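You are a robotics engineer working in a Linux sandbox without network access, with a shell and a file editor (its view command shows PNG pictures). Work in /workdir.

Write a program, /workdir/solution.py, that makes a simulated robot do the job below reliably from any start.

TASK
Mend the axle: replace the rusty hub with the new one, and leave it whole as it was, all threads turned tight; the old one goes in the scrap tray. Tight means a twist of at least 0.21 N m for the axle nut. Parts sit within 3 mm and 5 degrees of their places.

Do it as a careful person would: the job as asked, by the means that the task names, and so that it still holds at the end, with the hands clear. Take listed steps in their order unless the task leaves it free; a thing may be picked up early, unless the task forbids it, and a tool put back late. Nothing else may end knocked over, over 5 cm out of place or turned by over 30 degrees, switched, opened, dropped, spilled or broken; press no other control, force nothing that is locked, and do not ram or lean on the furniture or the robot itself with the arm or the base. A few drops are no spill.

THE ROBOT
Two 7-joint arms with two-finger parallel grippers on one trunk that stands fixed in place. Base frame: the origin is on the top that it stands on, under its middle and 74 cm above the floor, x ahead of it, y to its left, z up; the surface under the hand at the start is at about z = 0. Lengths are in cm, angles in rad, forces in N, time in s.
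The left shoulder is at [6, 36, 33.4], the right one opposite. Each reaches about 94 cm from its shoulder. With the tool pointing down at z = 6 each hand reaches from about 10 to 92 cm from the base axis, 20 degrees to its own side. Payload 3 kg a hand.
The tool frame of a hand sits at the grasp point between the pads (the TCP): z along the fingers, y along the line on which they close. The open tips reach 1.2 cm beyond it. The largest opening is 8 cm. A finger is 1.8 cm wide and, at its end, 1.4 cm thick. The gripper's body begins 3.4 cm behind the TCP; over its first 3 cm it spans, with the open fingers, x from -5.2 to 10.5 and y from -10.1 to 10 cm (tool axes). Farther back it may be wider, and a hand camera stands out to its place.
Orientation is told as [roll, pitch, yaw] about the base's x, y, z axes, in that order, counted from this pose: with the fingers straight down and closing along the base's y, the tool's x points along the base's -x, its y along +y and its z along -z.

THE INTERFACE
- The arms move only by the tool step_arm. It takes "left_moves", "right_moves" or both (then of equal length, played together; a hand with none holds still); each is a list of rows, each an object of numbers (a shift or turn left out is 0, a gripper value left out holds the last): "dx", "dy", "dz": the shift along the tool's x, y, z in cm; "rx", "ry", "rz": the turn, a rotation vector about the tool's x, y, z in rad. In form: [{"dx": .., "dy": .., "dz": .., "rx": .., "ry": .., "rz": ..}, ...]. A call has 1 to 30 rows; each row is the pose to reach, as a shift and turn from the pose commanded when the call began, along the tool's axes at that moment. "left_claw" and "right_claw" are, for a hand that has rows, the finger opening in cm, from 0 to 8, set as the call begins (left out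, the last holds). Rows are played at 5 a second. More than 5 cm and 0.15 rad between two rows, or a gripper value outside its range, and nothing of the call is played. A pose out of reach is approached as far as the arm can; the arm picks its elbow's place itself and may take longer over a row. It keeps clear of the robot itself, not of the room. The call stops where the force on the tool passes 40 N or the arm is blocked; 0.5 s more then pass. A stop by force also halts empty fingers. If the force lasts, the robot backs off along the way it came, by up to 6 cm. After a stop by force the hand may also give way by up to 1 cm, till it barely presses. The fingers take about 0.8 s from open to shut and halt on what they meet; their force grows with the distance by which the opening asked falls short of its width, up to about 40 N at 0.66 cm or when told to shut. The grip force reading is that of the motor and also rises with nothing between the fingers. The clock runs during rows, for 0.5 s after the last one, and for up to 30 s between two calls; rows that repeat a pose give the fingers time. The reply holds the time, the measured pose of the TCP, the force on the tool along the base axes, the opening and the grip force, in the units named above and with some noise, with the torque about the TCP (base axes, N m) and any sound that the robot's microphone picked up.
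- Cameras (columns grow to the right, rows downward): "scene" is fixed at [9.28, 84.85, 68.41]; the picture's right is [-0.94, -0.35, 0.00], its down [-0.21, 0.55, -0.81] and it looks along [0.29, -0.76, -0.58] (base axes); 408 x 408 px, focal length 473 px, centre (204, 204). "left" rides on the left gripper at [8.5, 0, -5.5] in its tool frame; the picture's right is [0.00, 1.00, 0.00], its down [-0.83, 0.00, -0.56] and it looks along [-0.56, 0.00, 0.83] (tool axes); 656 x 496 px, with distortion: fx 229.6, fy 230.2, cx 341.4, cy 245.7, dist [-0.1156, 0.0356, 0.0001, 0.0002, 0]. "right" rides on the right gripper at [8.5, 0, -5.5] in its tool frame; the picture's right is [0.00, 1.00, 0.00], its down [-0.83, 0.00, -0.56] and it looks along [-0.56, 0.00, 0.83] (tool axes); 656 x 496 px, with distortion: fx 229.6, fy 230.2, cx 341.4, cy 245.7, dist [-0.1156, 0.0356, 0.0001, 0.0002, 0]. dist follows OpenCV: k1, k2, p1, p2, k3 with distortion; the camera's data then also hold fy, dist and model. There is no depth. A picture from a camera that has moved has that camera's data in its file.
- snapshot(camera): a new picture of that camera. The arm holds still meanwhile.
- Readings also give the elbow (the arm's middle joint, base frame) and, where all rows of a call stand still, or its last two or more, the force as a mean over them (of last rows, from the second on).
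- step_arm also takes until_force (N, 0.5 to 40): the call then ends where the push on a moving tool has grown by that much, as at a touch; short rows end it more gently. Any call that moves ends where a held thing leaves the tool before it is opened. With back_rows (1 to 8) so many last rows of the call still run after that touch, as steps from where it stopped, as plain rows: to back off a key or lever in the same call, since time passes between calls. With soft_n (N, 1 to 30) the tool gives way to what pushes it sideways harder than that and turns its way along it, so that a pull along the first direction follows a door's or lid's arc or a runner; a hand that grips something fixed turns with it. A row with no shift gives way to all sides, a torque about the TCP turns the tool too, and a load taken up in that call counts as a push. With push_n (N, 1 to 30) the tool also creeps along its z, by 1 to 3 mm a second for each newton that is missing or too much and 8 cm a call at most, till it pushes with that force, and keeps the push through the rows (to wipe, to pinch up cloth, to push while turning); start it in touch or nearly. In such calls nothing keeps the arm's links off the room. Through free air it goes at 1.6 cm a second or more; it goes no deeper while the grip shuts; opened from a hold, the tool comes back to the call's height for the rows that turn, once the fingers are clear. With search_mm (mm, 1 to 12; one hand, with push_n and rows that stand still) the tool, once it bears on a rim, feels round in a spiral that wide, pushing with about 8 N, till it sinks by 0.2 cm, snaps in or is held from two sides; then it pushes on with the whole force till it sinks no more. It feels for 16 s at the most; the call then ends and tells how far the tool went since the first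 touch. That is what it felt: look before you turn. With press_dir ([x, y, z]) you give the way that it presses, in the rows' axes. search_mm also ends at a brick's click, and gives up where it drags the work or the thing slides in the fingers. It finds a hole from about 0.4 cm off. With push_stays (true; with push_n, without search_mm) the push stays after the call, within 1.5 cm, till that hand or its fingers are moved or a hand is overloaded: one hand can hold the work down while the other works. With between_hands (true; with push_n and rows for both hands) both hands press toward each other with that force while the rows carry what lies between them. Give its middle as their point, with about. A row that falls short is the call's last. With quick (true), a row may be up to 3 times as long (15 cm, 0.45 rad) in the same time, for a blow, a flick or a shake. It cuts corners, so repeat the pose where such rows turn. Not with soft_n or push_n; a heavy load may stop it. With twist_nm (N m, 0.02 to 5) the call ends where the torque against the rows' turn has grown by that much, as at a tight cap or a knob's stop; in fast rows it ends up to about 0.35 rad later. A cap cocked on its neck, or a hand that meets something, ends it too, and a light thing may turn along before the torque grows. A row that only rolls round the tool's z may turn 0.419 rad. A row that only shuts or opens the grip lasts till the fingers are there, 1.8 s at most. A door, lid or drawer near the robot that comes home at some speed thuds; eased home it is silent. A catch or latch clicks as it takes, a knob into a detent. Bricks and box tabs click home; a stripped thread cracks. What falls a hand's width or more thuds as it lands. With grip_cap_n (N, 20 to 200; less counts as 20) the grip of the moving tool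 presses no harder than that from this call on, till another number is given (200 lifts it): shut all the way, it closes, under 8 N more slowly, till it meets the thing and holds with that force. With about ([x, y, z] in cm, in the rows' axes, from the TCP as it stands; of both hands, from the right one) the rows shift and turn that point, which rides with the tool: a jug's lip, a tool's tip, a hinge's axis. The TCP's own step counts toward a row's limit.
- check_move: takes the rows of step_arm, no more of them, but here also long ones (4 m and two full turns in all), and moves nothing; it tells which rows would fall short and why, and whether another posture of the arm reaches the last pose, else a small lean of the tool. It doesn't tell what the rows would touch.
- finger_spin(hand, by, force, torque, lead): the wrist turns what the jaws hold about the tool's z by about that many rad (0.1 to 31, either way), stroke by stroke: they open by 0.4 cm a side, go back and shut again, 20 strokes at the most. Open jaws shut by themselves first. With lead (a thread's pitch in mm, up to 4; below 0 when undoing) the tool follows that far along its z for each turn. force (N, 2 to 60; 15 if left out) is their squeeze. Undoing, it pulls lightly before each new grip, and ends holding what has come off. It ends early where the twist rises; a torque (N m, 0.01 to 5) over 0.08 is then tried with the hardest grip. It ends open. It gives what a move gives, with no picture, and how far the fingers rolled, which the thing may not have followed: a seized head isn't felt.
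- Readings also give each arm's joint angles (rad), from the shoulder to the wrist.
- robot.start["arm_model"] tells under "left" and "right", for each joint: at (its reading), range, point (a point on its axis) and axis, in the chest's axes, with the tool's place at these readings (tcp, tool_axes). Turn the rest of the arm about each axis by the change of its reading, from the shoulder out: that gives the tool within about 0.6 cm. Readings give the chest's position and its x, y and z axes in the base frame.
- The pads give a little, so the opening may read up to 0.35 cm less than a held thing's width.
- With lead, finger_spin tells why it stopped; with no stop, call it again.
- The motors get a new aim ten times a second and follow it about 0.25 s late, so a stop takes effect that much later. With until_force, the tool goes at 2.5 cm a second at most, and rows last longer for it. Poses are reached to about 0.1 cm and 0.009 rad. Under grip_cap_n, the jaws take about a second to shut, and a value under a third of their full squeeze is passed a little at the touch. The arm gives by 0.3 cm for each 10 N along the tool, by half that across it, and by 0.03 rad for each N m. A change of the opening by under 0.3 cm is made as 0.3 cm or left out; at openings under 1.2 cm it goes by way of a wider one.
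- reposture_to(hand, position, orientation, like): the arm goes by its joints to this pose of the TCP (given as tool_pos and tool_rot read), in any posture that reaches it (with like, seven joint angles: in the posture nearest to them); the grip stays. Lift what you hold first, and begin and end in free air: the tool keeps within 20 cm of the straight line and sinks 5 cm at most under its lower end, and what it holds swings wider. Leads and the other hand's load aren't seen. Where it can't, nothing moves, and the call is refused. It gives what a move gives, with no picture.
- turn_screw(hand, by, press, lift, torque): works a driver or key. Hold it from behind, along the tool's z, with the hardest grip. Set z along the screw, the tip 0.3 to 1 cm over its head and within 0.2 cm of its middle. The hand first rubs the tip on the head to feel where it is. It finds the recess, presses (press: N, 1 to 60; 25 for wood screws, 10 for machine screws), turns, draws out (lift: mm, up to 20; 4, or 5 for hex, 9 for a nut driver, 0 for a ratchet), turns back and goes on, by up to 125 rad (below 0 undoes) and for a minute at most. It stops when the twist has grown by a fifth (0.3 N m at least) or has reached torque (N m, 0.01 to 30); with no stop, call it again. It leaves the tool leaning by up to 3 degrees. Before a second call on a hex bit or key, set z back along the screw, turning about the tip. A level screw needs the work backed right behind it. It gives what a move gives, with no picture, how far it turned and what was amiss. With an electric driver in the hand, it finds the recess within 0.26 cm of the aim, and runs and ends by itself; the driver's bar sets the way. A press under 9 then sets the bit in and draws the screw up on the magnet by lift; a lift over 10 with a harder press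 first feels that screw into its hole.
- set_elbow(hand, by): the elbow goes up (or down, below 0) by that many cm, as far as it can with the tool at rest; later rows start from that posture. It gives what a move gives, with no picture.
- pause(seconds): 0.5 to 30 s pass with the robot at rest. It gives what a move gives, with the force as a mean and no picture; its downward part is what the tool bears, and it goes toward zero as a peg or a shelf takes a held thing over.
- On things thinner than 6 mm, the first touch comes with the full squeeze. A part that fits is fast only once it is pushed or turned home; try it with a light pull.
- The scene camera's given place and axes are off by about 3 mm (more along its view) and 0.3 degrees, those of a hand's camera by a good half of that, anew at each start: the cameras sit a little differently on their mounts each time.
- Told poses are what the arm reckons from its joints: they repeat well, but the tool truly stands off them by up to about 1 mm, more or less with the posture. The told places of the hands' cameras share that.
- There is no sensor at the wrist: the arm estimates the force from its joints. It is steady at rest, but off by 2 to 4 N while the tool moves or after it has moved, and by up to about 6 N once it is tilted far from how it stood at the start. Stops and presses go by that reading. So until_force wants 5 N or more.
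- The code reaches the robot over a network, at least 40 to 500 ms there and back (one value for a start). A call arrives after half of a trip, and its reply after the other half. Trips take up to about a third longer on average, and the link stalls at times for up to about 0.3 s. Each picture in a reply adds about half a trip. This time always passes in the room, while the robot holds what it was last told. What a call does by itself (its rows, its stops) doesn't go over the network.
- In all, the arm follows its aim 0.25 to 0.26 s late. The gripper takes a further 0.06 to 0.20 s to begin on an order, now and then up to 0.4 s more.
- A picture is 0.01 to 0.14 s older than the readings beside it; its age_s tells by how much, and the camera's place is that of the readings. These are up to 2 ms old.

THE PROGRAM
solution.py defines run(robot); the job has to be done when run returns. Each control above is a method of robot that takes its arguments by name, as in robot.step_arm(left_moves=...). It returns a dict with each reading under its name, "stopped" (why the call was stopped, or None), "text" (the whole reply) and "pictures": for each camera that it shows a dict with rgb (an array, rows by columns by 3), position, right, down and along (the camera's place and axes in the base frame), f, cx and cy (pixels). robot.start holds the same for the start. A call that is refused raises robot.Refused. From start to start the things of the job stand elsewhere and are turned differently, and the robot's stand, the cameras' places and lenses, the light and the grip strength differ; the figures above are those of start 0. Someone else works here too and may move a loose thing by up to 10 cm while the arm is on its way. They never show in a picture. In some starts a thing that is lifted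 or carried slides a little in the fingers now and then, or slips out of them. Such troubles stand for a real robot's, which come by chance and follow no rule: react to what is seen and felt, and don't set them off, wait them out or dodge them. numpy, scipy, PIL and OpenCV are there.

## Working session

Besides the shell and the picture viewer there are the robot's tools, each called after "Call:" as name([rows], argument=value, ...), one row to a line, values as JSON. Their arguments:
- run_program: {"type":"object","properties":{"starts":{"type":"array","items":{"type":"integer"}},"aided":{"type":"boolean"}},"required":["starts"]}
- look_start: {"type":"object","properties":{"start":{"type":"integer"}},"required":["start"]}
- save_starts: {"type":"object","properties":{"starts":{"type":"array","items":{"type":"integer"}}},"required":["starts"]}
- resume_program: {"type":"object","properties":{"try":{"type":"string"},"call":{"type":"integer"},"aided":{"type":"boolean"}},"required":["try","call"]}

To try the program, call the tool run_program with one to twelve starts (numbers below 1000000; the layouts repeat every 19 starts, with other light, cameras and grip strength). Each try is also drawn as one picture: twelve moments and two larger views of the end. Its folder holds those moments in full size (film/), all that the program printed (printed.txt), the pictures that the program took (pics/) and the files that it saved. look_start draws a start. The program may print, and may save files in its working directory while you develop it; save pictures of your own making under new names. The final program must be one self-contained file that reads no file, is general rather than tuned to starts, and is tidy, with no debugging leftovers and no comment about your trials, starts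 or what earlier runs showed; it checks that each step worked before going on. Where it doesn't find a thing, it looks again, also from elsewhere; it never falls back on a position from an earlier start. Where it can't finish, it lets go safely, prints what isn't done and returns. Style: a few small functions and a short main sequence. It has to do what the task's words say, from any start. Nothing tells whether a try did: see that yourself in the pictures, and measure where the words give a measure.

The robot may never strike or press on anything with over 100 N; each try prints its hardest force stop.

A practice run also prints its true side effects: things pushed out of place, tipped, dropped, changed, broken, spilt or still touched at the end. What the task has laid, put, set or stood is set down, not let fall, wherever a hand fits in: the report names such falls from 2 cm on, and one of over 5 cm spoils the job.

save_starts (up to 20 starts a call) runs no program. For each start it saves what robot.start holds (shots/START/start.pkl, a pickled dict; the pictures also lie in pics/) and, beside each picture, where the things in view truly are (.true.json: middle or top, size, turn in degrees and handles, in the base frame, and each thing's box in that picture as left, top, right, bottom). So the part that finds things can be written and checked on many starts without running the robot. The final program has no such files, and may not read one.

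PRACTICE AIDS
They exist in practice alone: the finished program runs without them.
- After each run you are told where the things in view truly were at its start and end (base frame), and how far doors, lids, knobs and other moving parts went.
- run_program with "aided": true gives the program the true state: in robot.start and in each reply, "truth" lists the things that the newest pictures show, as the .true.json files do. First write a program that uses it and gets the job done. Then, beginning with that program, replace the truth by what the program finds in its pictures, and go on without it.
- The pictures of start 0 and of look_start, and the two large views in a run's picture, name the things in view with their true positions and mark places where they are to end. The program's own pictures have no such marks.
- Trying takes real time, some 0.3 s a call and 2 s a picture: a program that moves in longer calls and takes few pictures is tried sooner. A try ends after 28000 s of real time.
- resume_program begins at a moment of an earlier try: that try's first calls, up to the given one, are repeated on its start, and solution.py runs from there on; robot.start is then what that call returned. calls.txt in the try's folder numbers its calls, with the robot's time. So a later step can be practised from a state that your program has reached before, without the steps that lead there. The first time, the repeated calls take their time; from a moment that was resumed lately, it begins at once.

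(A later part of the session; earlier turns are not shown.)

View /workdir/v/m.png

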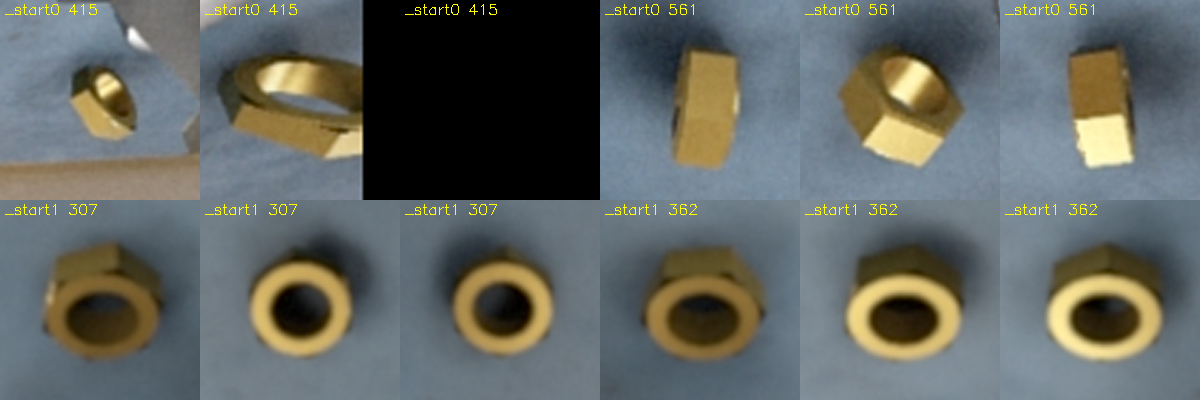

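```bash
cd /workdir && cat mk.sh && wc -l src/*.py && cat src/a_see.py
```

```text
#!/bin/sh
# mk.sh [debug files...]: build solution.py
cd /workdir; cat src/a_see.py src/b_move.py src/c_bench.py src/d_job.py "$@" > solution.py; python3 -m py_compile solution.py && wc -l solution.py
  389 src/a_see.py
  183 src/b_move.py
  213 src/c_bench.py
  451 src/d_job.py
   37 src/x_capdata.py
   14 src/x_data.py
   11 src/x_flip.py
    9 src/x_hub.py
   20 src/x_right.py
   19 src/y_drops.py
   71 src/z_debug.py
 1417 total
"""Mend the axle: strip it, scrap the rusty hub and build it up again on the new one.

One arm works at a time, guided by its own camera. Lengths are in cm, angles in rad.
A pose is a 4 x 4 matrix; a part's own frame has its origin in the middle of its underside.
"""
from collections import namedtuple
from contextlib import suppress
from itertools import islice, product

import cv2
import numpy as np
from scipy import ndimage
from scipy.optimize import least_squares
from scipy.spatial.transform import Rotation

UP = np.array([0.0, 0.0, 1.0])


class Setback(Exception):
    """A step did not work and can be tried again."""


class GiveUp(Exception):
    """The job cannot be finished."""


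# ---------------------------------------------------------------- poses

def pose(position=(0, 0, 0), turn=(0, 0, 0)):
    """The pose with this position and rotation vector."""
    matrix = np.eye(4)
    matrix[:3, :3] = Rotation.from_rotvec(turn).as_matrix()
    matrix[:3, 3] = position
    return matrix


def tool_pose(position, yaw, lean=0.0, roll=0.0):
    """A pose of the hand; a lean raises the camera's side."""
    matrix = pose(position)
    matrix[:3, :3] = Rotation.from_euler("xyz", [roll, lean, yaw]).as_matrix() * [-1, 1, -1]
    return matrix


def shifted(matrix, shift):
    return pose(shift) @ matrix


def difference(start, end):
    """The shift and the rotation vector from one pose to the other."""
    turn = Rotation.from_matrix(end[:3, :3] @ start[:3, :3].T).as_rotvec()
    return np.r_[end[:3, 3] - start[:3, 3], turn]


def blend(start, end, share):
    """The pose that lies this share of the way from start to end."""
    change = share * difference(np.eye(4), np.linalg.inv(start) @ end)
    return start @ pose(change[:3], change[3:])


def moved(matrix, points):
    return np.asarray(points) @ matrix[:3, :3].T + matrix[:3, 3]


def heading(vector):
    return np.arctan2(vector[1], vector[0])


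def wrapped(angle, period=2 * np.pi):
    return (angle + period / 2) % period - period / 2


def grid(*axes):
    return np.stack(np.meshgrid(*axes, indexing="ij"), -1).reshape(-1, len(axes))


def ring(radius, z, angles, sides=0):
    """Points on a circle, or on a polygon with a flat that far out along x."""
    if sides:
        radius = radius / np.cos(wrapped(angles, 2 * np.pi / sides))
    return np.c_[radius * np.cos(angles), radius * np.sin(angles), np.full(len(angles), z)]


def around(count):
    return (np.arange(count) + 0.5) * 2 * np.pi / count


# ---------------------------------------------------------------- the things

Solid = namedtuple("Solid", "radius low high sides at bore", defaults=[0, (0, 0), -np.inf])
Rim = namedtuple("Rim", "radius z sides at", defaults=[0, (0, 0)])
Shape = namedtuple("Shape", "solids rims colour skin period")

STUDS = grid([-3.54, 3.54], [-3.54, 3.54])
HUB_SOLIDS = [Solid(2.6, 0, 5.2), Solid(6.1, 1.8, 2.6)] + [Solid(0.55, 2.6, 4.4, at=at) for at in STUDS]
HUB_RIMS = ([Rim(6.1, 2.6), Rim(2.6, 0), Rim(1.25, 0)] + [Rim(r, 5.2) for r in (2.6, 2.22, 1.85, 1.25)]
            + [Rim(0.55, 4.4, at=at) for at in STUDS])
SHAPES = {
    "axle": Shape([Solid(7.5, 0, 0.8, 4), Solid(7.4, 4.2, 4.9), Solid(2.0, 0, 6.2), Solid(1.2, 0, 10.6),
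                   Solid(1.0, 0, 13.3), Solid(0.42, 0, 15.2)],
                  [Rim(7.5, 0.8, 4), Rim(7.4, 4.93), Rim(2.0, 6.2)], "rust", Rim(8.5, 0.8), np.pi / 2),
    "rusty hub": Shape(HUB_SOLIDS, HUB_RIMS, "rust", Rim(4.4, 2.6), np.pi / 2),
    "new hub": Shape(HUB_SOLIDS, HUB_RIMS, "grey", Rim(4.0, 2.6), np.pi / 2),
    "spacer": Shape([Solid(1.8, 0, 0.9)], [Rim(1.8, 0), Rim(1.8, 0.9), Rim(1.07, 0.9)],
                    "grey", Rim(1.4, 0.45), 0),
    "nut": Shape([Solid(1.5, 0, 1.3, 6)], [Rim(1.5, 0.1, 6), Rim(1.5, 1.3, 6), Rim(1.0, 0), Rim(1.0, 1.4)],
                 "yellow", Rim(1.25, 0.7), np.pi / 3),
    "cap": Shape([Solid(2.35, 0, 3.9), Solid(2.2, 0, 4.27)], [Rim(2.12, 0.03), Rim(2.55, 0.35), Rim(2.35, 3.9), Rim(2.2, 4.27)],
                 "grey", Rim(1.2, 2.15), 0),
    "tray": Shape([Solid(9.5, 0, 0.4, 4), Solid(9.5, 0, 3.5, 4, bore=9.1)], [Rim(9.5, 3.5, 4)],
                  "yellow", Rim(8.5, 2.0, 4), np.pi / 2),
}


def rim_points(rim, angles):
    return ring(rim.radius, rim.z, angles, rim.sides) + np.r_[rim.at, 0]


def distance_to(things, points):
    """How far each point lies outside the nearest of these things (below 0: inside)."""
    nearest = np.full(points.shape[:-1], np.inf)
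    for name, place in things.items():
        x, y, z = np.moveaxis(moved(np.linalg.inv(place), points), -1, 0)
        for solid in SHAPES[name].solids:
            out = np.hypot(x - solid.at[0], y - solid.at[1])
            if solid.sides:
                out = out * np.cos(wrapped(np.arctan2(y, x), 2 * np.pi / solid.sides))
            out = np.maximum(out - solid.radius, solid.bore - out)
            over = np.maximum(solid.low - z, z - solid.high)
            gap = np.where((out > 0) & (over > 0), np.hypot(out, over), np.maximum(out, over))
            nearest = np.minimum(nearest, gap)
    return nearest


def unhidden(points, eye, things):
    """Which of the points the eye sees past these things."""
    towards = (eye - points) / np.linalg.norm(eye - points, axis=1, keepdims=True)
    return (distance_to(things, points[:, None] + towards[:, None] * np.geomspace(0.2, 12, 20)[:, None]) > -0.04).all(1)


def outline(name, things, eye, spacing, gleams=(-0.5, 0, 0.5)):
    """Pairs of close points along those edges of a thing that the eye sees, in the thing's frame.

    The cap's wall also shows by its flanks and, where it faces up, by gleams that run along it.
    """
    shape, place, pairs = SHAPES[name], things[name], []
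    for rim in shape.rims:
        angles = around(12 * int(np.clip(rim.radius / spacing / 2, 1, 6)))
        pairs.append(np.stack([rim_points(rim, angles + d) for d in (0, 0.01)], 1))
    wall, seen_from = shape.solids[0], moved(np.linalg.inv(place), eye)
    if name == "cap" and np.hypot(*seen_from[:2]) > 2 * wall.radius:
        flank = np.arccos(wall.radius / np.hypot(*seen_from[:2]))
        angles = heading(seen_from) + np.r_[-flank, flank, gleams * int(abs(place[2, 2]) < 0.5)]
        for z in np.arange(wall.low + 0.8, wall.high, spacing):
            pairs.append(np.stack([ring(wall.radius, z + d, angles) for d in (0, 0.02)], 1))
    pairs = np.concatenate(pairs)
    return pairs[unhidden(moved(place, pairs[:, 0]), eye, things)]


# ---------------------------------------------------------------- pictures

class View:
    """A picture of the hand's camera, with its colours and edges."""

    def __init__(self, picture, opening, mount, white):
        self.picture, self.opening, self.mount = picture, opening, mount
        self.eye = np.array(picture["position"])
        self.axes = np.array([picture["right"], picture["down"], picture["along"]])
        rgb = picture["rgb"].astype(np.float32) / np.float32(white)
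        red, green, blue = cv2.split(cv2.GaussianBlur(rgb, (0, 0), 1.0) + 4)
        warmth = (red - blue) / (red + blue)
        table = (warmth < -0.08) & (warmth > -0.45) & (blue > green) & (green > 1.08 * red)
        self.layers = {"table": table, "grey": ~table & (abs(warmth) < 0.22),
                       "rust": (warmth > 0.22) & (2 * green < red + blue),
                       "yellow": (warmth > 0.22) & (2 * green >= red + blue)}
        self.layers["hollow"] = self.layers["grey"] & (green < 0.9 * np.median(green[:300]))
        self.tone = cv2.GaussianBlur(np.sqrt(rgb), (0, 0), 0.8)
        du, dv = (cv2.Scharr(self.tone, -1, *order, scale=1 / 32) for order in ((1, 0), (0, 1)))
        uu, vv, uv = (cv2.GaussianBlur(p.sum(2), (0, 0), 1.0) for p in (du * du, dv * dv, du * dv))
        self.slant = ((uu - vv + 2j * uv) / (uu + vv + 0.15)).astype(np.complex64)

    def project(self, points, mount=None):
        """The pixels of these points, and whether they are in the picture and clear of the hand."""
        mount = self.mount if mount is None else mount
        x, y, depth = np.moveaxis(moved(pose(mount[:3], mount[3:]), (points - self.eye) @ self.axes.T), -1, 0)
        x, y = x / np.maximum(depth, 0.1), y / np.maximum(depth, 0.1)
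        lens, square = self.picture, x * x + y * y
        k1, k2, p1, p2, k3 = lens["dist"]
        gain = 1 + square * (k1 + square * (k2 + square * k3))
        u = lens["f"] * (x * gain + 2 * p1 * x * y + p2 * (square + 2 * x * x)) + lens["cx"]
        v = lens["fy"] * (y * gain + 2 * p2 * x * y + p1 * (square + 2 * y * y)) + lens["cy"]
        rows, columns = self.slant.shape
        inner, outer = (self.opening / 2 - 0.2) / 10.8, (self.opening / 2 + 1.9) * (0.075 + 0.11 * y)
        hand = (y > 0.68) | ((y > 0.22) & (abs(x) > inner) & (abs(x) < outer + 0.25 * (y - 0.22)))
        shown = (depth > 1) & (square < 4) & (u > 2) & (u < columns - 3) & (v > 2) & (v < rows - 3) & ~hand
        return u + 1j * v, shown

    def read(self, layer, points):
        """A layer's values at these points, and where they are known."""
        pixels, shown = self.project(points)
        pixels = np.where(shown, pixels + 0.5 + 0.5j, 0)
        return layer[pixels.imag.astype(int), pixels.real.astype(int)] * shown, shown

    def edge_match(self, pairs):
        """Near 1 where the picture has an edge along a pair of points, around 0 elsewhere."""
        along = np.diff(self.project(pairs)[0])[..., 0]
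        slant, shown = self.read(self.slant, pairs[..., 0, :])
        return -(slant * np.exp(-2j * np.angle(along))).real, shown

    def edges_near(self, pairs, reach):
        """The strongest edge across each pair: which pairs have one, its pixel and its normal."""
        pixels, shown = self.project(pairs)
        normals = 1j * np.exp(1j * np.angle(pixels[:, 1] - pixels[:, 0]))
        steps = np.arange(-reach - 0.5, reach + 0.6, 0.25)
        line = pixels[:, :1] + normals[:, None] * steps
        tones = np.stack([ndimage.map_coordinates(channel, [line.imag, line.real], order=1, mode="nearest")
                          for channel in cv2.split(self.tone)], -1)
        rise = ndimage.gaussian_filter1d(np.linalg.norm(tones[:, 4:] - tones[:, :-4], axis=2), 1.5, mode="nearest")
        best = rise.argmax(1)
        found = shown[:, 0] & (best > 0) & (best < rise.shape[1] - 1) & (rise.max(1) > 0.3)
        return found, (pixels[:, 0] + normals * steps[2:-2][best])[found], normals[found]


def share(readings):
    """The mean of what several views read, along the last axis; what is mostly unseen counts less."""
    total = sum(values.sum(-1) for values, _ in readings)
    count = sum(shown.sum(-1) for _, shown in readings)
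    return total / np.maximum(count, 0.6 * readings[0][1].shape[-1] * min(len(readings), 2) + 1e-9)


def colour_share(name, place, views, shifts=np.zeros(3)):
    """How much of a thing at this place, or shifted from it, shows the thing's colour."""
    shape = SHAPES[name]
    skin = moved(place, rim_points(shape.skin, around(8))) + shifts[..., None, :]
    if name == "cap":  # its sides mirror the table
        skin = skin + 1.9 * UP
    return share([view.read(view.layers[shape.colour], skin) for view in views])


def side_match(name, place, views):
    """A small gain or loss by the marks that tell a part's ends apart.

    These are the new hub's brass studs, the cap's hollow mouth and the dark corners of the nut's underside.
    """
    signs, top = [0.0], SHAPES[name].solids[-1].high
    for view, (z, outward) in product(views, ((0, -1), (top, 1))):
        eye = moved(np.linalg.inv(place), view.eye) - z * UP
        if outward * eye[2] < 0.2 * np.linalg.norm(eye):
            continue
        if name == "new hub" and outward > 0:
            brass, shown = view.read(view.layers["yellow"], moved(place, np.c_[STUDS, np.full(4, 3.8)]))
            signs.extend(4.0 * brass[shown] - 2)
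        if name == "cap":
            hollow, shown = view.read(view.layers["hollow"], moved(place, ring(1.2, z, around(8))))
            signs.extend(outward * (1 - 2.0 * hollow[shown]))
        if name == "nut":
            corner, face = (view.read(view.tone[..., 0], moved(place, ring(r, z, around(6))))[0] for r in (1.58, 1.25))
            signs.extend(outward * np.clip(6 * (corner - 0.8 * face) / (face + 1e-6), -1, 1))
    return 0.15 * np.mean(signs)


def edge_share(name, things, views, shifts=np.zeros(3), least=20):
    """How well the pictures show the outline of a thing at its place, or shifted from it.

    It counts for less where fewer than least points of it are seen in a picture.
    """
    outlines = [moved(things[name], outline(name, things, view.eye, 0.5)) for view in views]
    readings = [view.edge_match(pairs + shifts[..., None, None, :]) for view, pairs in zip(views, outlines)]
    count = sum(shown.sum(-1) for _, shown in readings)
    return sum(values.sum(-1) for values, _ in readings) / np.maximum(count, least * len(views))


def shows_through(name, place, others, views):
    """How well the pictures show those edges of the other things that a thing at this place would hide."""
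    values = [np.zeros(5 * len(views))]
    for view, other in product(views, others):
        pairs = moved(others[other], outline(other, others, view.eye, 0.2, ()))
        match, shown = view.edge_match(pairs[~unhidden(pairs[:, 0], view.eye, {name: place})])
        values.append(match[shown])
    return np.concatenate(values).mean()


def fit(names, things, views, spread, mount_spread=None):
    """Move the named things as one till their edges lie on those in the pictures.

    spread says how far off they may be: across their axis, along it and in tilt. With mount_spread
    the camera's mount is corrected as well. Returns the new places.
    """
    first, mount, (across, along, tilt) = things[names[0]], views[0].mount, spread
    scales = np.r_[across, across, along, tilt, tilt, 0.1 * bool(SHAPES[names[0]].period), mount_spread or []]
    relative = {name: np.linalg.inv(first) @ things[name] for name in names}
    start, values = mount.copy(), np.zeros(len(scales))

    def state(values):
        change = values * scales
        return first @ pose(change[:3], change[3:6]), start + change[6:] if mount_spread else start

    def misfit(values):
        place, mounted = state(values)
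        gaps = [((view.project(moved(place, points), mounted)[0] - pixels) / normals).real
                for view, points, pixels, normals in sightings]
        gaps = np.concatenate(gaps)
        return np.r_[np.sign(gaps) * np.sqrt(np.log1p((gaps / 0.5) ** 2)) * 0.5, values]

    places = {name: things[name] for name in names}
    for reach in (4, 2.5, 1.5, 1.5):
        sightings = []
        for view in views:
            pairs = np.concatenate([moved(relative[name], outline(name, things | places, view.eye, 0.2, ()))
                                    for name in names])
            found, pixels, normals = view.edges_near(moved(places[names[0]], pairs), reach)
            sightings.append((view, pairs[found, 0], pixels, normals))
        values = least_squares(misfit, values, max_nfev=12).x
        place, mount[:] = state(values)
        places = {name: place @ relative[name] for name in names}
    return places


def best_shift(name, things, views, shifts):
    """The thing's place, shifted to where its outline matches best."""
    return shifted(things[name], shifts[edge_share(name, things, views, shifts).argmax()])


def best_turn(name, things, views):
    """The thing's place, turned about its own axis to where its outline matches best."""
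    period = SHAPES[name].period
    turns = [things[name] @ pose(turn=angle * UP) for angle in np.arange(-period / 2, period / 2, 0.05)]
    return max(turns, key=lambda turn: edge_share(name, things | {name: turn}, views, least=500), default=things[name])


def matches(name, rest, spots, views):
    """How well the pictures show a thing that lies in this way, at each of the spots."""
    colour, scores = colour_share(name, rest, views, spots), np.zeros(len(spots))
    likely = np.argsort(-colour)[:min(3000, max(1, np.sum(colour > 0.4)))]
    eyes = [view.eye - spots[0] if np.ptp(spots[:, 0]) < 10 else 100 * UP for view in views]
    readings = [view.edge_match(moved(rest, outline(name, {name: rest}, eye, 0.7)) + spots[likely, None, None])
                for view, eye in zip(views, eyes)]
    scores[likely] = share(readings) * np.minimum(colour[likely] / 0.7, 1)
    return scores


def search(name, rests, spots, views):
    """The best place among the spots for each of these ways to lie, the likeliest first."""
    scores = np.array([matches(name, rest, spots, views) for rest in rests])
    return [shifted(rests[way], spots[scores[way].argmax()]) for way in np.argsort(-scores.max(1))]


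class Room:
    """Where the table is bare, and what else stands on it.

    Space is empty above every point behind which some picture shows the table or a known thing.
    The unseen space beside the table counts as taken.
    """

    CORNER, SIZE = np.array([-8, -55, 0]), (92, 140, 54)

    def __init__(self, views, things):
        cells = grid(*map(np.arange, self.SIZE)) + self.CORNER
        empty = np.any([view.read(self.open_ground(view, things), cells)[0] for view in views], 0).reshape(self.SIZE)
        empty[..., 29] = True
        heights, table = empty.argmax(2), np.zeros(self.SIZE[:2], np.uint8)
        cv2.fillConvexPoly(table, cv2.convexHull(cv2.findNonZero(np.uint8(heights == 0))), 1)
        covered = ndimage.binary_opening(ndimage.binary_erosion(table, iterations=2) & (heights > 0))
        heights = np.where(ndimage.distance_transform_edt(1 - table) > 7, 36, heights * covered)
        self.gaps = ndimage.distance_transform_edt(np.arange(self.SIZE[2]) >= heights[..., None])
        self.bare = ndimage.distance_transform_edt(table & ~covered)

    @staticmethod
    def open_ground(view, things):
        ground = cv2.morphologyEx(np.uint8(view.layers["table"]), cv2.MORPH_OPEN, np.ones((5, 5)))
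        for name, place in things.items():
            for solid in SHAPES[name].solids:
                hull = [ring(solid.radius + 1.2, z, around(24), solid.sides) for z in (solid.low, solid.high + 2)]
                pixels, shown = view.project(moved(place, np.concatenate(hull)))
                if shown.any():
                    cv2.fillConvexPoly(ground, cv2.convexHull(np.int32(np.c_[pixels.real, pixels.imag][shown])), 1)
        return ground

    def gap(self, points):
        """The distance from these points to the nearest obstacle."""
        return ndimage.map_coordinates(self.gaps, np.moveaxis(points - self.CORNER, -1, 0), order=1, mode="nearest")

    def in_sight(self, points, eye):
        """Whether the eye sees these points well clear of all obstacles."""
        rays = points[..., None, :] + np.linspace(0, 0.8, 16)[:, None] * (eye - points)[..., None, :]
        return self.gap(rays).min(-1) > 2

    def bare_around(self, points):
        """How far the table is bare around these points."""
        return ndimage.map_coordinates(self.bare, (points - self.CORNER)[:, :2].T, order=1)
```

```bash
cd /workdir && cat src/b_move.py
```

```text
# ---------------------------------------------------------------- the arms

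WRIST_MIDDLE = -0.785  # of the last joint's range
ROW_KEYS = ("dx", "dy", "dz", "rx", "ry", "rz")


def angles_of(tool):
    """Yaw, lean and roll of a hand's pose."""
    return Rotation.from_matrix(tool[:3, :3] * [-1, 1, -1]).as_euler("xyz")[::-1]


def between(start, end, step, turn=0.12, yaw_near=0.0):
    """Evenly spaced poses of the hand after start, up to end; the yaw turns by about yaw_near."""
    first, last = (np.r_[tool[:3, 3], angles_of(tool)] for tool in (start, end))
    change = last - first
    change[3] = yaw_near + wrapped(change[3] - yaw_near)
    count = int(np.ceil(max(np.linalg.norm(change[:3]) / step, np.linalg.norm(change[3:]) / turn, 1)))
    return [tool_pose(values[:3], *values[3:]) for values in np.linspace(first, first + change, count + 1)[1:]]


class Hand:
    """One arm with its camera, moved by poses in the base frame: pose is the measured one, aimed the commanded."""

    def __init__(self, robot, side):
        self.robot, self.side, self.sign = robot, side, 1 if side == "left" else -1
        self.shoulder = np.array([6.0, 36.0 * self.sign, 33.4])
        self.rest = tool_pose((32, 60 * self.sign, 48), 0.7 * self.sign)
        self.plain = tool_pose((60, 24 * self.sign, 43), 0)
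        self.mount = np.zeros(6)  # how far the camera sits off its told place
        self.white = np.median(robot.start["pictures"][side]["rgb"][450:, 150:500], (0, 1))  # the gripper's body
        self.heard = []
        self.note(robot.start)

    def note(self, reply):
        roll, lean, yaw = reply[f"{self.side}_tool_rot"]
        self.aimed = self.pose = tool_pose(reply[f"{self.side}_tool_pos"], yaw, lean, roll)
        self.opening, self.elbow = reply[f"{self.side}_opening"], np.array(reply[f"{self.side}_elbow"])
        self.joints = np.array(reply[f"{self.side}_joint angles"])
        self.stopped = reply.get("stopped") or ""
        self.heard += [line for line in reply.get("text", "").splitlines() if line.startswith("heard")]

    def look(self):
        picture = self.robot.snapshot(camera=self.side)["pictures"][self.side]
        return View(picture, self.opening, self.mount, self.white / self.white[1])

    def span(self, points):
        """How far out from the shoulder these points lie."""
        return np.linalg.norm((points - self.shoulder)[..., :2], axis=-1)

    def yaw_at(self, point, twist=0.0):
        """The hand's yaw at this point with the last joint at this angle."""
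        return heading(point - self.shoulder) + self.sign * twist

    def twist_at(self, tool):
        """The last joint's angle at this pose."""
        turn = self.sign * (angles_of(tool)[0] - self.yaw_at(tool[:3, 3]))
        return WRIST_MIDDLE + wrapped(turn - WRIST_MIDDLE)

    def wrist_at(self, tool):
        """Where the forearm ends at this pose."""
        behind = moved(tool, (0, 0, -21))
        inward = np.cross(tool[:3, 2], np.cross(self.shoulder - behind, tool[:3, 2]))
        return behind + 8.8 * inward / np.linalg.norm(inward)

    def stretch(self, tool):
        return np.linalg.norm(self.wrist_at(tool) - self.shoulder)

    def strain(self, tool):
        """How awkward a pose is: the elbow folded or stretched, the wrist straight, or the hand far round."""
        arm, twist = self.wrist_at(tool) - self.shoulder, self.twist_at(tool)
        reach, outward = self.stretch(tool), arm[:2] / np.linalg.norm(arm[:2])
        slope = np.arcsin(arm[2] / reach) - np.arccos(np.clip((reach ** 2 + 475) / (78.6 * reach), -1, 1)) - 0.21
        bend = tool[:3, 2] @ np.r_[np.sin(slope) * outward, -np.cos(slope)]
        return (0.3 * max(0, 28 - reach, reach - 64) + 4 * max(0, 0.3 - bend)
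                + 0.5 * abs(twist) + 3 * max(0, abs(twist - WRIST_MIDDLE) - 2.2) + 0.2 * abs(twist - self.joints[6]))

    def balls(self, tool, opening):
        """Centres and radii of balls that cover the fingers, the body, the camera and the wrist."""
        half, wrist = opening / 2, self.wrist_at(tool)
        across = np.cross(UP, wrist - self.shoulder) / self.span(wrist)
        balls = np.array([(0, half + 0.7, 0.3, 0.9), (0, half + 1.0, -1.3, 1.2), (0, half + 1.8, -3, 1.4),
                          (0, 0, -6.2, 2.8), (0, 3.6, -6.2, 2.8), (0, 7.3, -6.2, 2.8), (0, 6.5, -8.5, 3.4),
                          (-3, 0, -5.6, 2.3), (-3, 3.5, -5.6, 2.3), (-3, 7, -5.6, 2.3), (4.5, 0, -6, 2.6),
                          (1.6, 8.7, -4.9, 1.6), (-1.2, 8.7, -4.9, 1.6), (1.6, 5.6, -4.9, 1.6),
                          (8.3, 1.5, -5.7, 2.4), (0, 0, -13, 5.5), (0, 0, -19, 6), (0, 0, -25, 6)])
        balls = np.unique(np.vstack([balls, balls * [1, -1, 1, 1]]), axis=0)
        centres = np.vstack([moved(tool, balls[:, :3]), wrist + np.outer([-8, 0, 8], across)])
        return centres, np.r_[balls[:, 3], 6, 6, 6]

    def route(self, target, step, turn=0.12):
        """Poses on the straight way to the target, turning the way that keeps the wrist in its range."""
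        swing = wrapped(self.yaw_at(target[:3, 3]) - self.yaw_at(self.aimed[:3, 3]))
        return between(self.aimed, target, step, turn, swing + self.sign * (WRIST_MIDDLE - self.joints[6]))

    def moves(self, path):
        rows = [difference(np.eye(4), np.linalg.inv(self.aimed) @ tool) for tool in path]
        return {f"{self.side}_moves": [dict(zip(ROW_KEYS, map(float, row))) for row in rows]}

    def reaches(self, target, above):
        """Whether the arm gets above the target and from there down to it."""
        path = self.route(shifted(target, above * UP), 25, 0.8) + [target]
        return "every row is in reach" in self.robot.check_move(**self.moves(path))["text"]

    def play(self, path, **options):
        """Play poses as rows. Returns False if the arm stopped on the way."""
        for first in range(0, len(path), 24):
            rows = path[first:first + 24]
            self.note(self.robot.step_arm(**self.moves(rows), **options))
            if "left the tool" in self.stopped:
                raise Setback("it slipped out of the fingers")
            if self.stopped:
                return False
            if np.linalg.norm(difference(self.pose, rows[-1])[:3]) < 0.25:
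                self.aimed = blend(rows[-1], self.pose, 0.3)
        return True

    def go(self, *stations, step=4.0):
        """Move through free air."""
        path = [tool for a, b in zip((self.aimed,) + stations, stations) for tool in between(a, b, step)]
        if not self.play(path + path[-1:]):
            raise Setback(f"the arm was stopped ({self.stopped})")
        if np.linalg.norm(difference(self.pose, stations[-1])[:3]) > 1.5:
            raise Setback("the arm did not get there")

    def aim(self, target):
        """Go to a pose close by, as exactly as the arm can."""
        for slack in (0.07, 0.11, 0.11):
            if np.linalg.norm(difference(self.pose, target) * [1, 1, 0.3, 4, 4, 2]) > slack:
                self.go(target, step=1.0)

    def raise_elbow(self):
        """Bring the elbow back up if it has swung out to a side."""
        sideways = np.cross(UP, self.wrist_at(self.pose) - self.shoulder)
        if abs((self.elbow - self.shoulder) @ sideways) > 9 * np.linalg.norm(sideways):
            self.note(self.robot.set_elbow(hand=self.side, by=20))

    def tangled(self):
        return abs(self.joints[2]) > 1.4 or abs(self.joints[4]) > 1.9

    def untangle(self):
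        """Take a plain posture high above the table, at a place where the upper arm stands straight up."""
        self.rise(max(self.plain[2, 3] - self.pose[2, 3], 0.1), step=4.0)
        self.play(self.route(self.plain, 4.0))
        with suppress(self.robot.Refused):
            self.note(self.robot.reposture_to(hand=self.side, position=self.plain[:3, 3].tolist(),
                                              orientation=[0, 0, 0], like=[0, 0, 0, 1.8, 0, 1.35, 0]))

    def rise(self, height, step=2.0):
        self.go(shifted(self.aimed, height * UP), step=step)

    def feel(self, height, step=0.3):
        """Go straight up or down to this height, or till something is in the way. Returns True in that case."""
        path = between(self.aimed, shifted(self.aimed, (height - self.aimed[2, 3]) * UP), step)
        return not self.play(path + path[-1:], until_force=8)

    def press(self, force, rows=2, **options):
        """Push straight down with this force."""
        down = self.pose[:3, :3].T @ -UP
        self.play([self.aimed] * rows, push_n=force, press_dir=[float(v) for v in down], **options)
        self.aimed = self.pose

    def jaws(self, opening):
        if abs(min(opening, 8) - self.opening) > 0.3:
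            self.play([self.aimed], **{f"{self.side}_claw": float(min(opening, 8))})

    def spin(self, way, goal, **options):
        """Turn the nut between the fingers some way down (1) or up (-1) its thread. Returns True at the goal."""
        self.note(self.robot.finger_spin(hand=self.side, by=25 * way, force=30, lead=1.5 * way, **options))
        if self.stopped and goal not in self.stopped:
            raise Setback(f"it does not turn as it should ({self.stopped})")
        return bool(self.stopped)

    def tug(self):
        """Grip and pull lightly. Returns True if the thing comes along, else lets go of it."""
        start = self.aimed
        self.jaws(0)
        if not self.feel(start[2, 3] + 0.8, 0.1):
            return True
        self.jaws(self.opening + 1.6)
        self.aim(start)
        return False
```

```bash
cd /workdir && cat src/c_bench.py
```

```text
# ---------------------------------------------------------------- what is where

Part = namedtuple("Part", "seat grip height lean either_way")
HUB = Part(seat=6.2, grip=4.75, height=5.2, lean=0.65, either_way=False)  # the lean keeps the palm off the axle
PARTS = {"cap": Part(11.5, 2.7, 4.4, 0.0, False), "nut": Part(12.3, 1.4, 1.4, 0.0, False),
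         "spacer": Part(11.4, 1.38, 0.9, 0.0, True), "rusty hub": HUB, "new hub": HUB}
LEAST_MATCH = {"cap": 0.42, "nut": 0.55, "spacer": 0.42, "rusty hub": 0.3, "new hub": 0.4, "tray": 0.5}
AXLE_TIP, THREAD_START, TRAY_FLOOR = 15.2, 13.3, 0.4
LEANS = (-0.4, 0.9)  # as far as the hand can lean close to the table
TABLE = grid(np.arange(0, 80, 0.5), np.arange(-55, 70, 0.5), [0.0])


def middle(name, place):
    return moved(place, max(solid.high for solid in SHAPES[name].solids) / 2 * UP)


def hull(name, place, count=None):
    """Points on the corners of a thing, or of its first so many solids."""
    return moved(place, np.concatenate([rim_points(Rim(solid.radius, z, solid.sides, solid.at), around(24))
                                        for solid in SHAPES[name].solids[:count] for z in (solid.low, solid.high)]))


def radius_of(name):
    return np.ptp(hull(name, pose())[:, 0]) / 2


def width(name, grip):
    """How wide a part is between the fingers, when it lies like this in the hand's frame."""
    return np.ptp(hull(name, grip, 1)[:, 1])


def resting(name, place, spot):
    """A thing that is turned like this, let down with its middle over the spot."""
    return shifted(place, spot - np.r_[middle(name, place)[:2], hull(name, place)[:, 2].min()])


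def tilt_of(place):
    return np.arccos(np.clip(place[2, 2], -1, 1))


def upright(place):
    return tilt_of(place) < 0.12


def propped(place):
    """Whether a part that is turned like this needs something to lean on."""
    return abs(np.sin(2 * tilt_of(place))) > 0.24


def upended(name, place):
    return place @ pose(2 * middle(name, pose()), (np.pi, 0, 0))


def levelled(name, place):
    """A thing turned about its middle till it stands or lies level, the way it would tip."""
    tilt, axis = np.pi / 2 * np.digitize(tilt_of(place), (1.2, 1.95)), np.cross(UP, place[:3, 2])
    level = pose(turn=(tilt - tilt_of(place)) * axis / max(np.linalg.norm(axis), 1e-9)) @ place
    level = shifted(level, middle(name, place) - middle(name, level))
    return upended(name, level) if tilt > 2 and PARTS[name].either_way else level


def settled(name, place):
    """How a part comes to rest when it is let go on a level top."""
    return resting(name, levelled(name, place), np.r_[middle(name, place)[:2], hull(name, place)[:, 2].min()])


def rests(name):
    """The ways in which a thing may lie, each with its middle over the origin."""
    ways = [pose(turn=yaw * UP) for yaw in np.arange(0, SHAPES[name].period + 0.01, 0.13)]
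    tilts = [(0.25, 8), (0.5, 12), (0.8, 12), (np.pi / 2, 24)]
    if name == "cap":
        tilts.append((np.pi, 1))
    if name in PARTS:
        ways += [pose(turn=yaw * UP) @ pose(turn=(0, tilt, 0)) for tilt, count in tilts for yaw in around(count)]
    return [resting(name, way, np.zeros(3)) for way in ways]


def grasps(name, place, ease=0.0, by_ends=False):
    """The hand's poses for taking a part. The fingers close level, across its axis or else on its ends.

    A toppled part is taken at a lean that leaves room for turning it upright; ease changes the lean.
    """
    part, tilt, yaw = PARTS[name], tilt_of(place), heading(place[:3, 2])
    if np.sin(tilt) < 0.12:
        lean = part.lean if tilt < 1 else LEANS[1]
        ways = [(heading(place[:3, 1]) + turn, lean) for turn in np.arange(0, 6.28, SHAPES[name].period or np.pi / 8)]
    elif by_ends:
        ways = [(yaw + side * np.pi / 2, 0) for side in (1, -1) if np.sin(tilt) > 0.97]
    else:
        ways = [(yaw + turn, part.lean + np.cos(turn) * ahead) for turn in (0, np.pi)
                for ahead in [tilt] + [tilt - np.pi] * int(part.either_way and tilt > 1.3)]
    along = part.grip if tilt < np.pi / 2 else part.height - part.grip
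    if np.sin(tilt) > 0.65 and "hub" not in name:
        along = part.height / 2
    point, tools = moved(place, along * UP), []
    for yaw, lean in ways:
        lean = np.clip(np.clip(lean, *LEANS) + ease, *LEANS)
        lowest = hull(name, place)[:, 2].min() + 1.2 * np.cos(lean) + 0.9 * abs(np.sin(lean)) + 0.18
        tools.append(tool_pose(np.r_[point[:2], max(point[2], lowest)], yaw, lean))
    return tools


class Bench(dict):
    """The places of the things of the job, by name, and the room around them."""

    room = None

    def others(self, *names):
        return {name: place for name, place in self.items() if name not in names}

    def over_axle(self, point, within=2.0):
        return "axle" in self and np.hypot(*(point - self["axle"][:3, 3])[:2]) < within and point[2] > HUB.seat - 0.5

    def on_axle(self, name):
        return self.over_axle(middle(name, self[name]))

    def stack(self):
        return ["axle"] + [name for name in PARTS if name in self and self.on_axle(name)]

    def seat(self, name):
        return self["axle"] @ pose(PARTS[name].seat * UP)

    def seated(self, name):
        return np.linalg.norm(difference(self[name], self.seat(name))[:3]) < 0.3 and upright(self[name])

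    def in_tray(self, name):
        corners = moved(np.linalg.inv(self["tray"]), hull(name, self[name]))
        return abs(corners[:, :2]).max() < 9.2 and corners[:, 2].min() < 1

    def ledges(self, name):
        """Where a thing can come to lie: on the bare table, on the other things and along the axle."""
        things, spots = self.others(name), [TABLE[self.room.bare_around(TABLE) > 0.5]]
        if name not in PARTS:
            return spots[0]
        for other, place in things.items():
            for solid in SHAPES[other].solids:
                if solid.radius > 3 and solid.bore < 0:
                    steps = np.arange(-solid.radius, solid.radius, 0.5)
                    spots.append(moved(place, grid(steps, steps, [solid.high])))
        spots, half, steps = np.concatenate(spots), PARTS[name].height / 2, np.arange(-1.2, 1.3, 0.4)
        threaded = moved(self["axle"], grid(steps, steps, np.arange(PARTS[name].seat, AXLE_TIP + 0.1, 0.3)))
        return np.vstack([spots[distance_to(things, spots + half * UP) > 0.8 * half], threaded])

    def possible(self, name, place):
        """Whether a thing can lie like this among the others."""
        gap = distance_to(self.others(name), hull(name, place)).min()
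        return gap > -0.35 and (gap < 0.8 or not propped(place))

    def refine(self, name, place, views, reach):
        """Move a thing from this place to where it matches the pictures. Returns how well it does, and the place."""
        things, steps = self | {name: place}, np.arange(-reach, reach + 0.01, 0.125)
        shifts, spread = grid(steps, steps, [0.0]), (0.3, 0.08, 0.0)
        if not upright(place):
            spread = (0.3, 0.3, 0.1 if propped(place) else 0.01)
        elif self.over_axle(place[:3, 3], 0.5):
            shifts, spread = grid([0.0], [0.0], steps), (0.1, 0.2, 0.03)
            things[name] = best_turn(name, things, views)
        things[name] = best_shift(name, things, views, shifts)
        things[name] = best_turn(name, things, views)
        things |= fit([name], things, views, spread)
        match = edge_share(name, things, views) * min(colour_share(name, things[name], views) / 0.5, 1)
        match -= max(0, shows_through(name, things[name], self.others(name), views) - 0.3)
        return match, things[name] if propped(things[name]) else levelled(name, things[name])

    def measure(self, name, views, reach):
        """Correct a thing's place from pictures. Returns False if it isn't within reach of where it was."""
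        match, place = self.refine(name, self[name], views, reach)
        if match < (0.28 if upright(place) else 0.17):
            return False
        self[name] = place
        return True

    def measure_axle(self, view, *without):
        """Correct the axle's place for the arm's present posture."""
        self.update(fit([name for name in self.stack() if name not in without], self, [view], (0.08, 0.02, 0.0)))

    def guesses(self, name, views, last, tried):
        """Untried spots where these pictures suggest a missing thing, the likeliest first."""
        spots, ways = self.ledges(name), rests(name)
        around_it, within = ring(radius_of(name) + 2, 0, around(8)), ring(radius_of(name) / 2, 0.5, around(8))
        scores, counts = np.zeros((2, len(spots)))
        for view in views:
            ground = Room.open_ground(view, self)
            seen = self.room.in_sight(spots, view.eye) & (share([view.read(ground, spots[:, None] + around_it)]) > 0.4)
            likely = seen & (colour_share(name, ways[0], [view], spots) > 0.1)
            if likely.any():
                strange = 1 - share([view.read(ground, spots[likely, None] + within)])
                scores[likely] += np.max([matches(name, way, spots[likely], [view]) for way in ways], 0) * (1 + strange)
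            counts += seen
        scores *= (1 + np.exp(-np.linalg.norm((spots - last)[:, :2], axis=1) / 12)) / (counts + 0.5)
        for spot in spots[np.argsort(-scores)[:np.sum(scores > 0.2)]]:
            if all(np.hypot(*(spot - other)[:2]) > 2.5 for other in tried):
                tried.append(spot)
                yield spot

    def recognise(self, name, near, views):
        """Work out how a missing thing would lie near this point. Returns how well that matches, and the place."""
        spots = self.ledges(name)
        spots = spots[np.linalg.norm((spots - near)[:, :2], axis=1) < 3]
        spots = (spots[:, None] + grid([0, 0.25], [0, 0.25], [0])).reshape(-1, 3)
        likely = search(name, rests(name), spots, views) if len(spots) else []
        match, place = 0, None
        for leaning, count in ((False, 5), (True, 3)):
            for guess in [guess for guess in likely if propped(guess) == leaning][:count]:
                score, guess = self.refine(name, guess, views, 0.25)
                if name == "nut" and side_match(name, guess, views) < 0:
                    guess = upended(name, guess)
                score += side_match(name, guess, views) - 0.08 * propped(guess) - 0.15 * (not self.possible(name, guess))
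                if score > match:
                    match, place = score, guess
        return match, place
```

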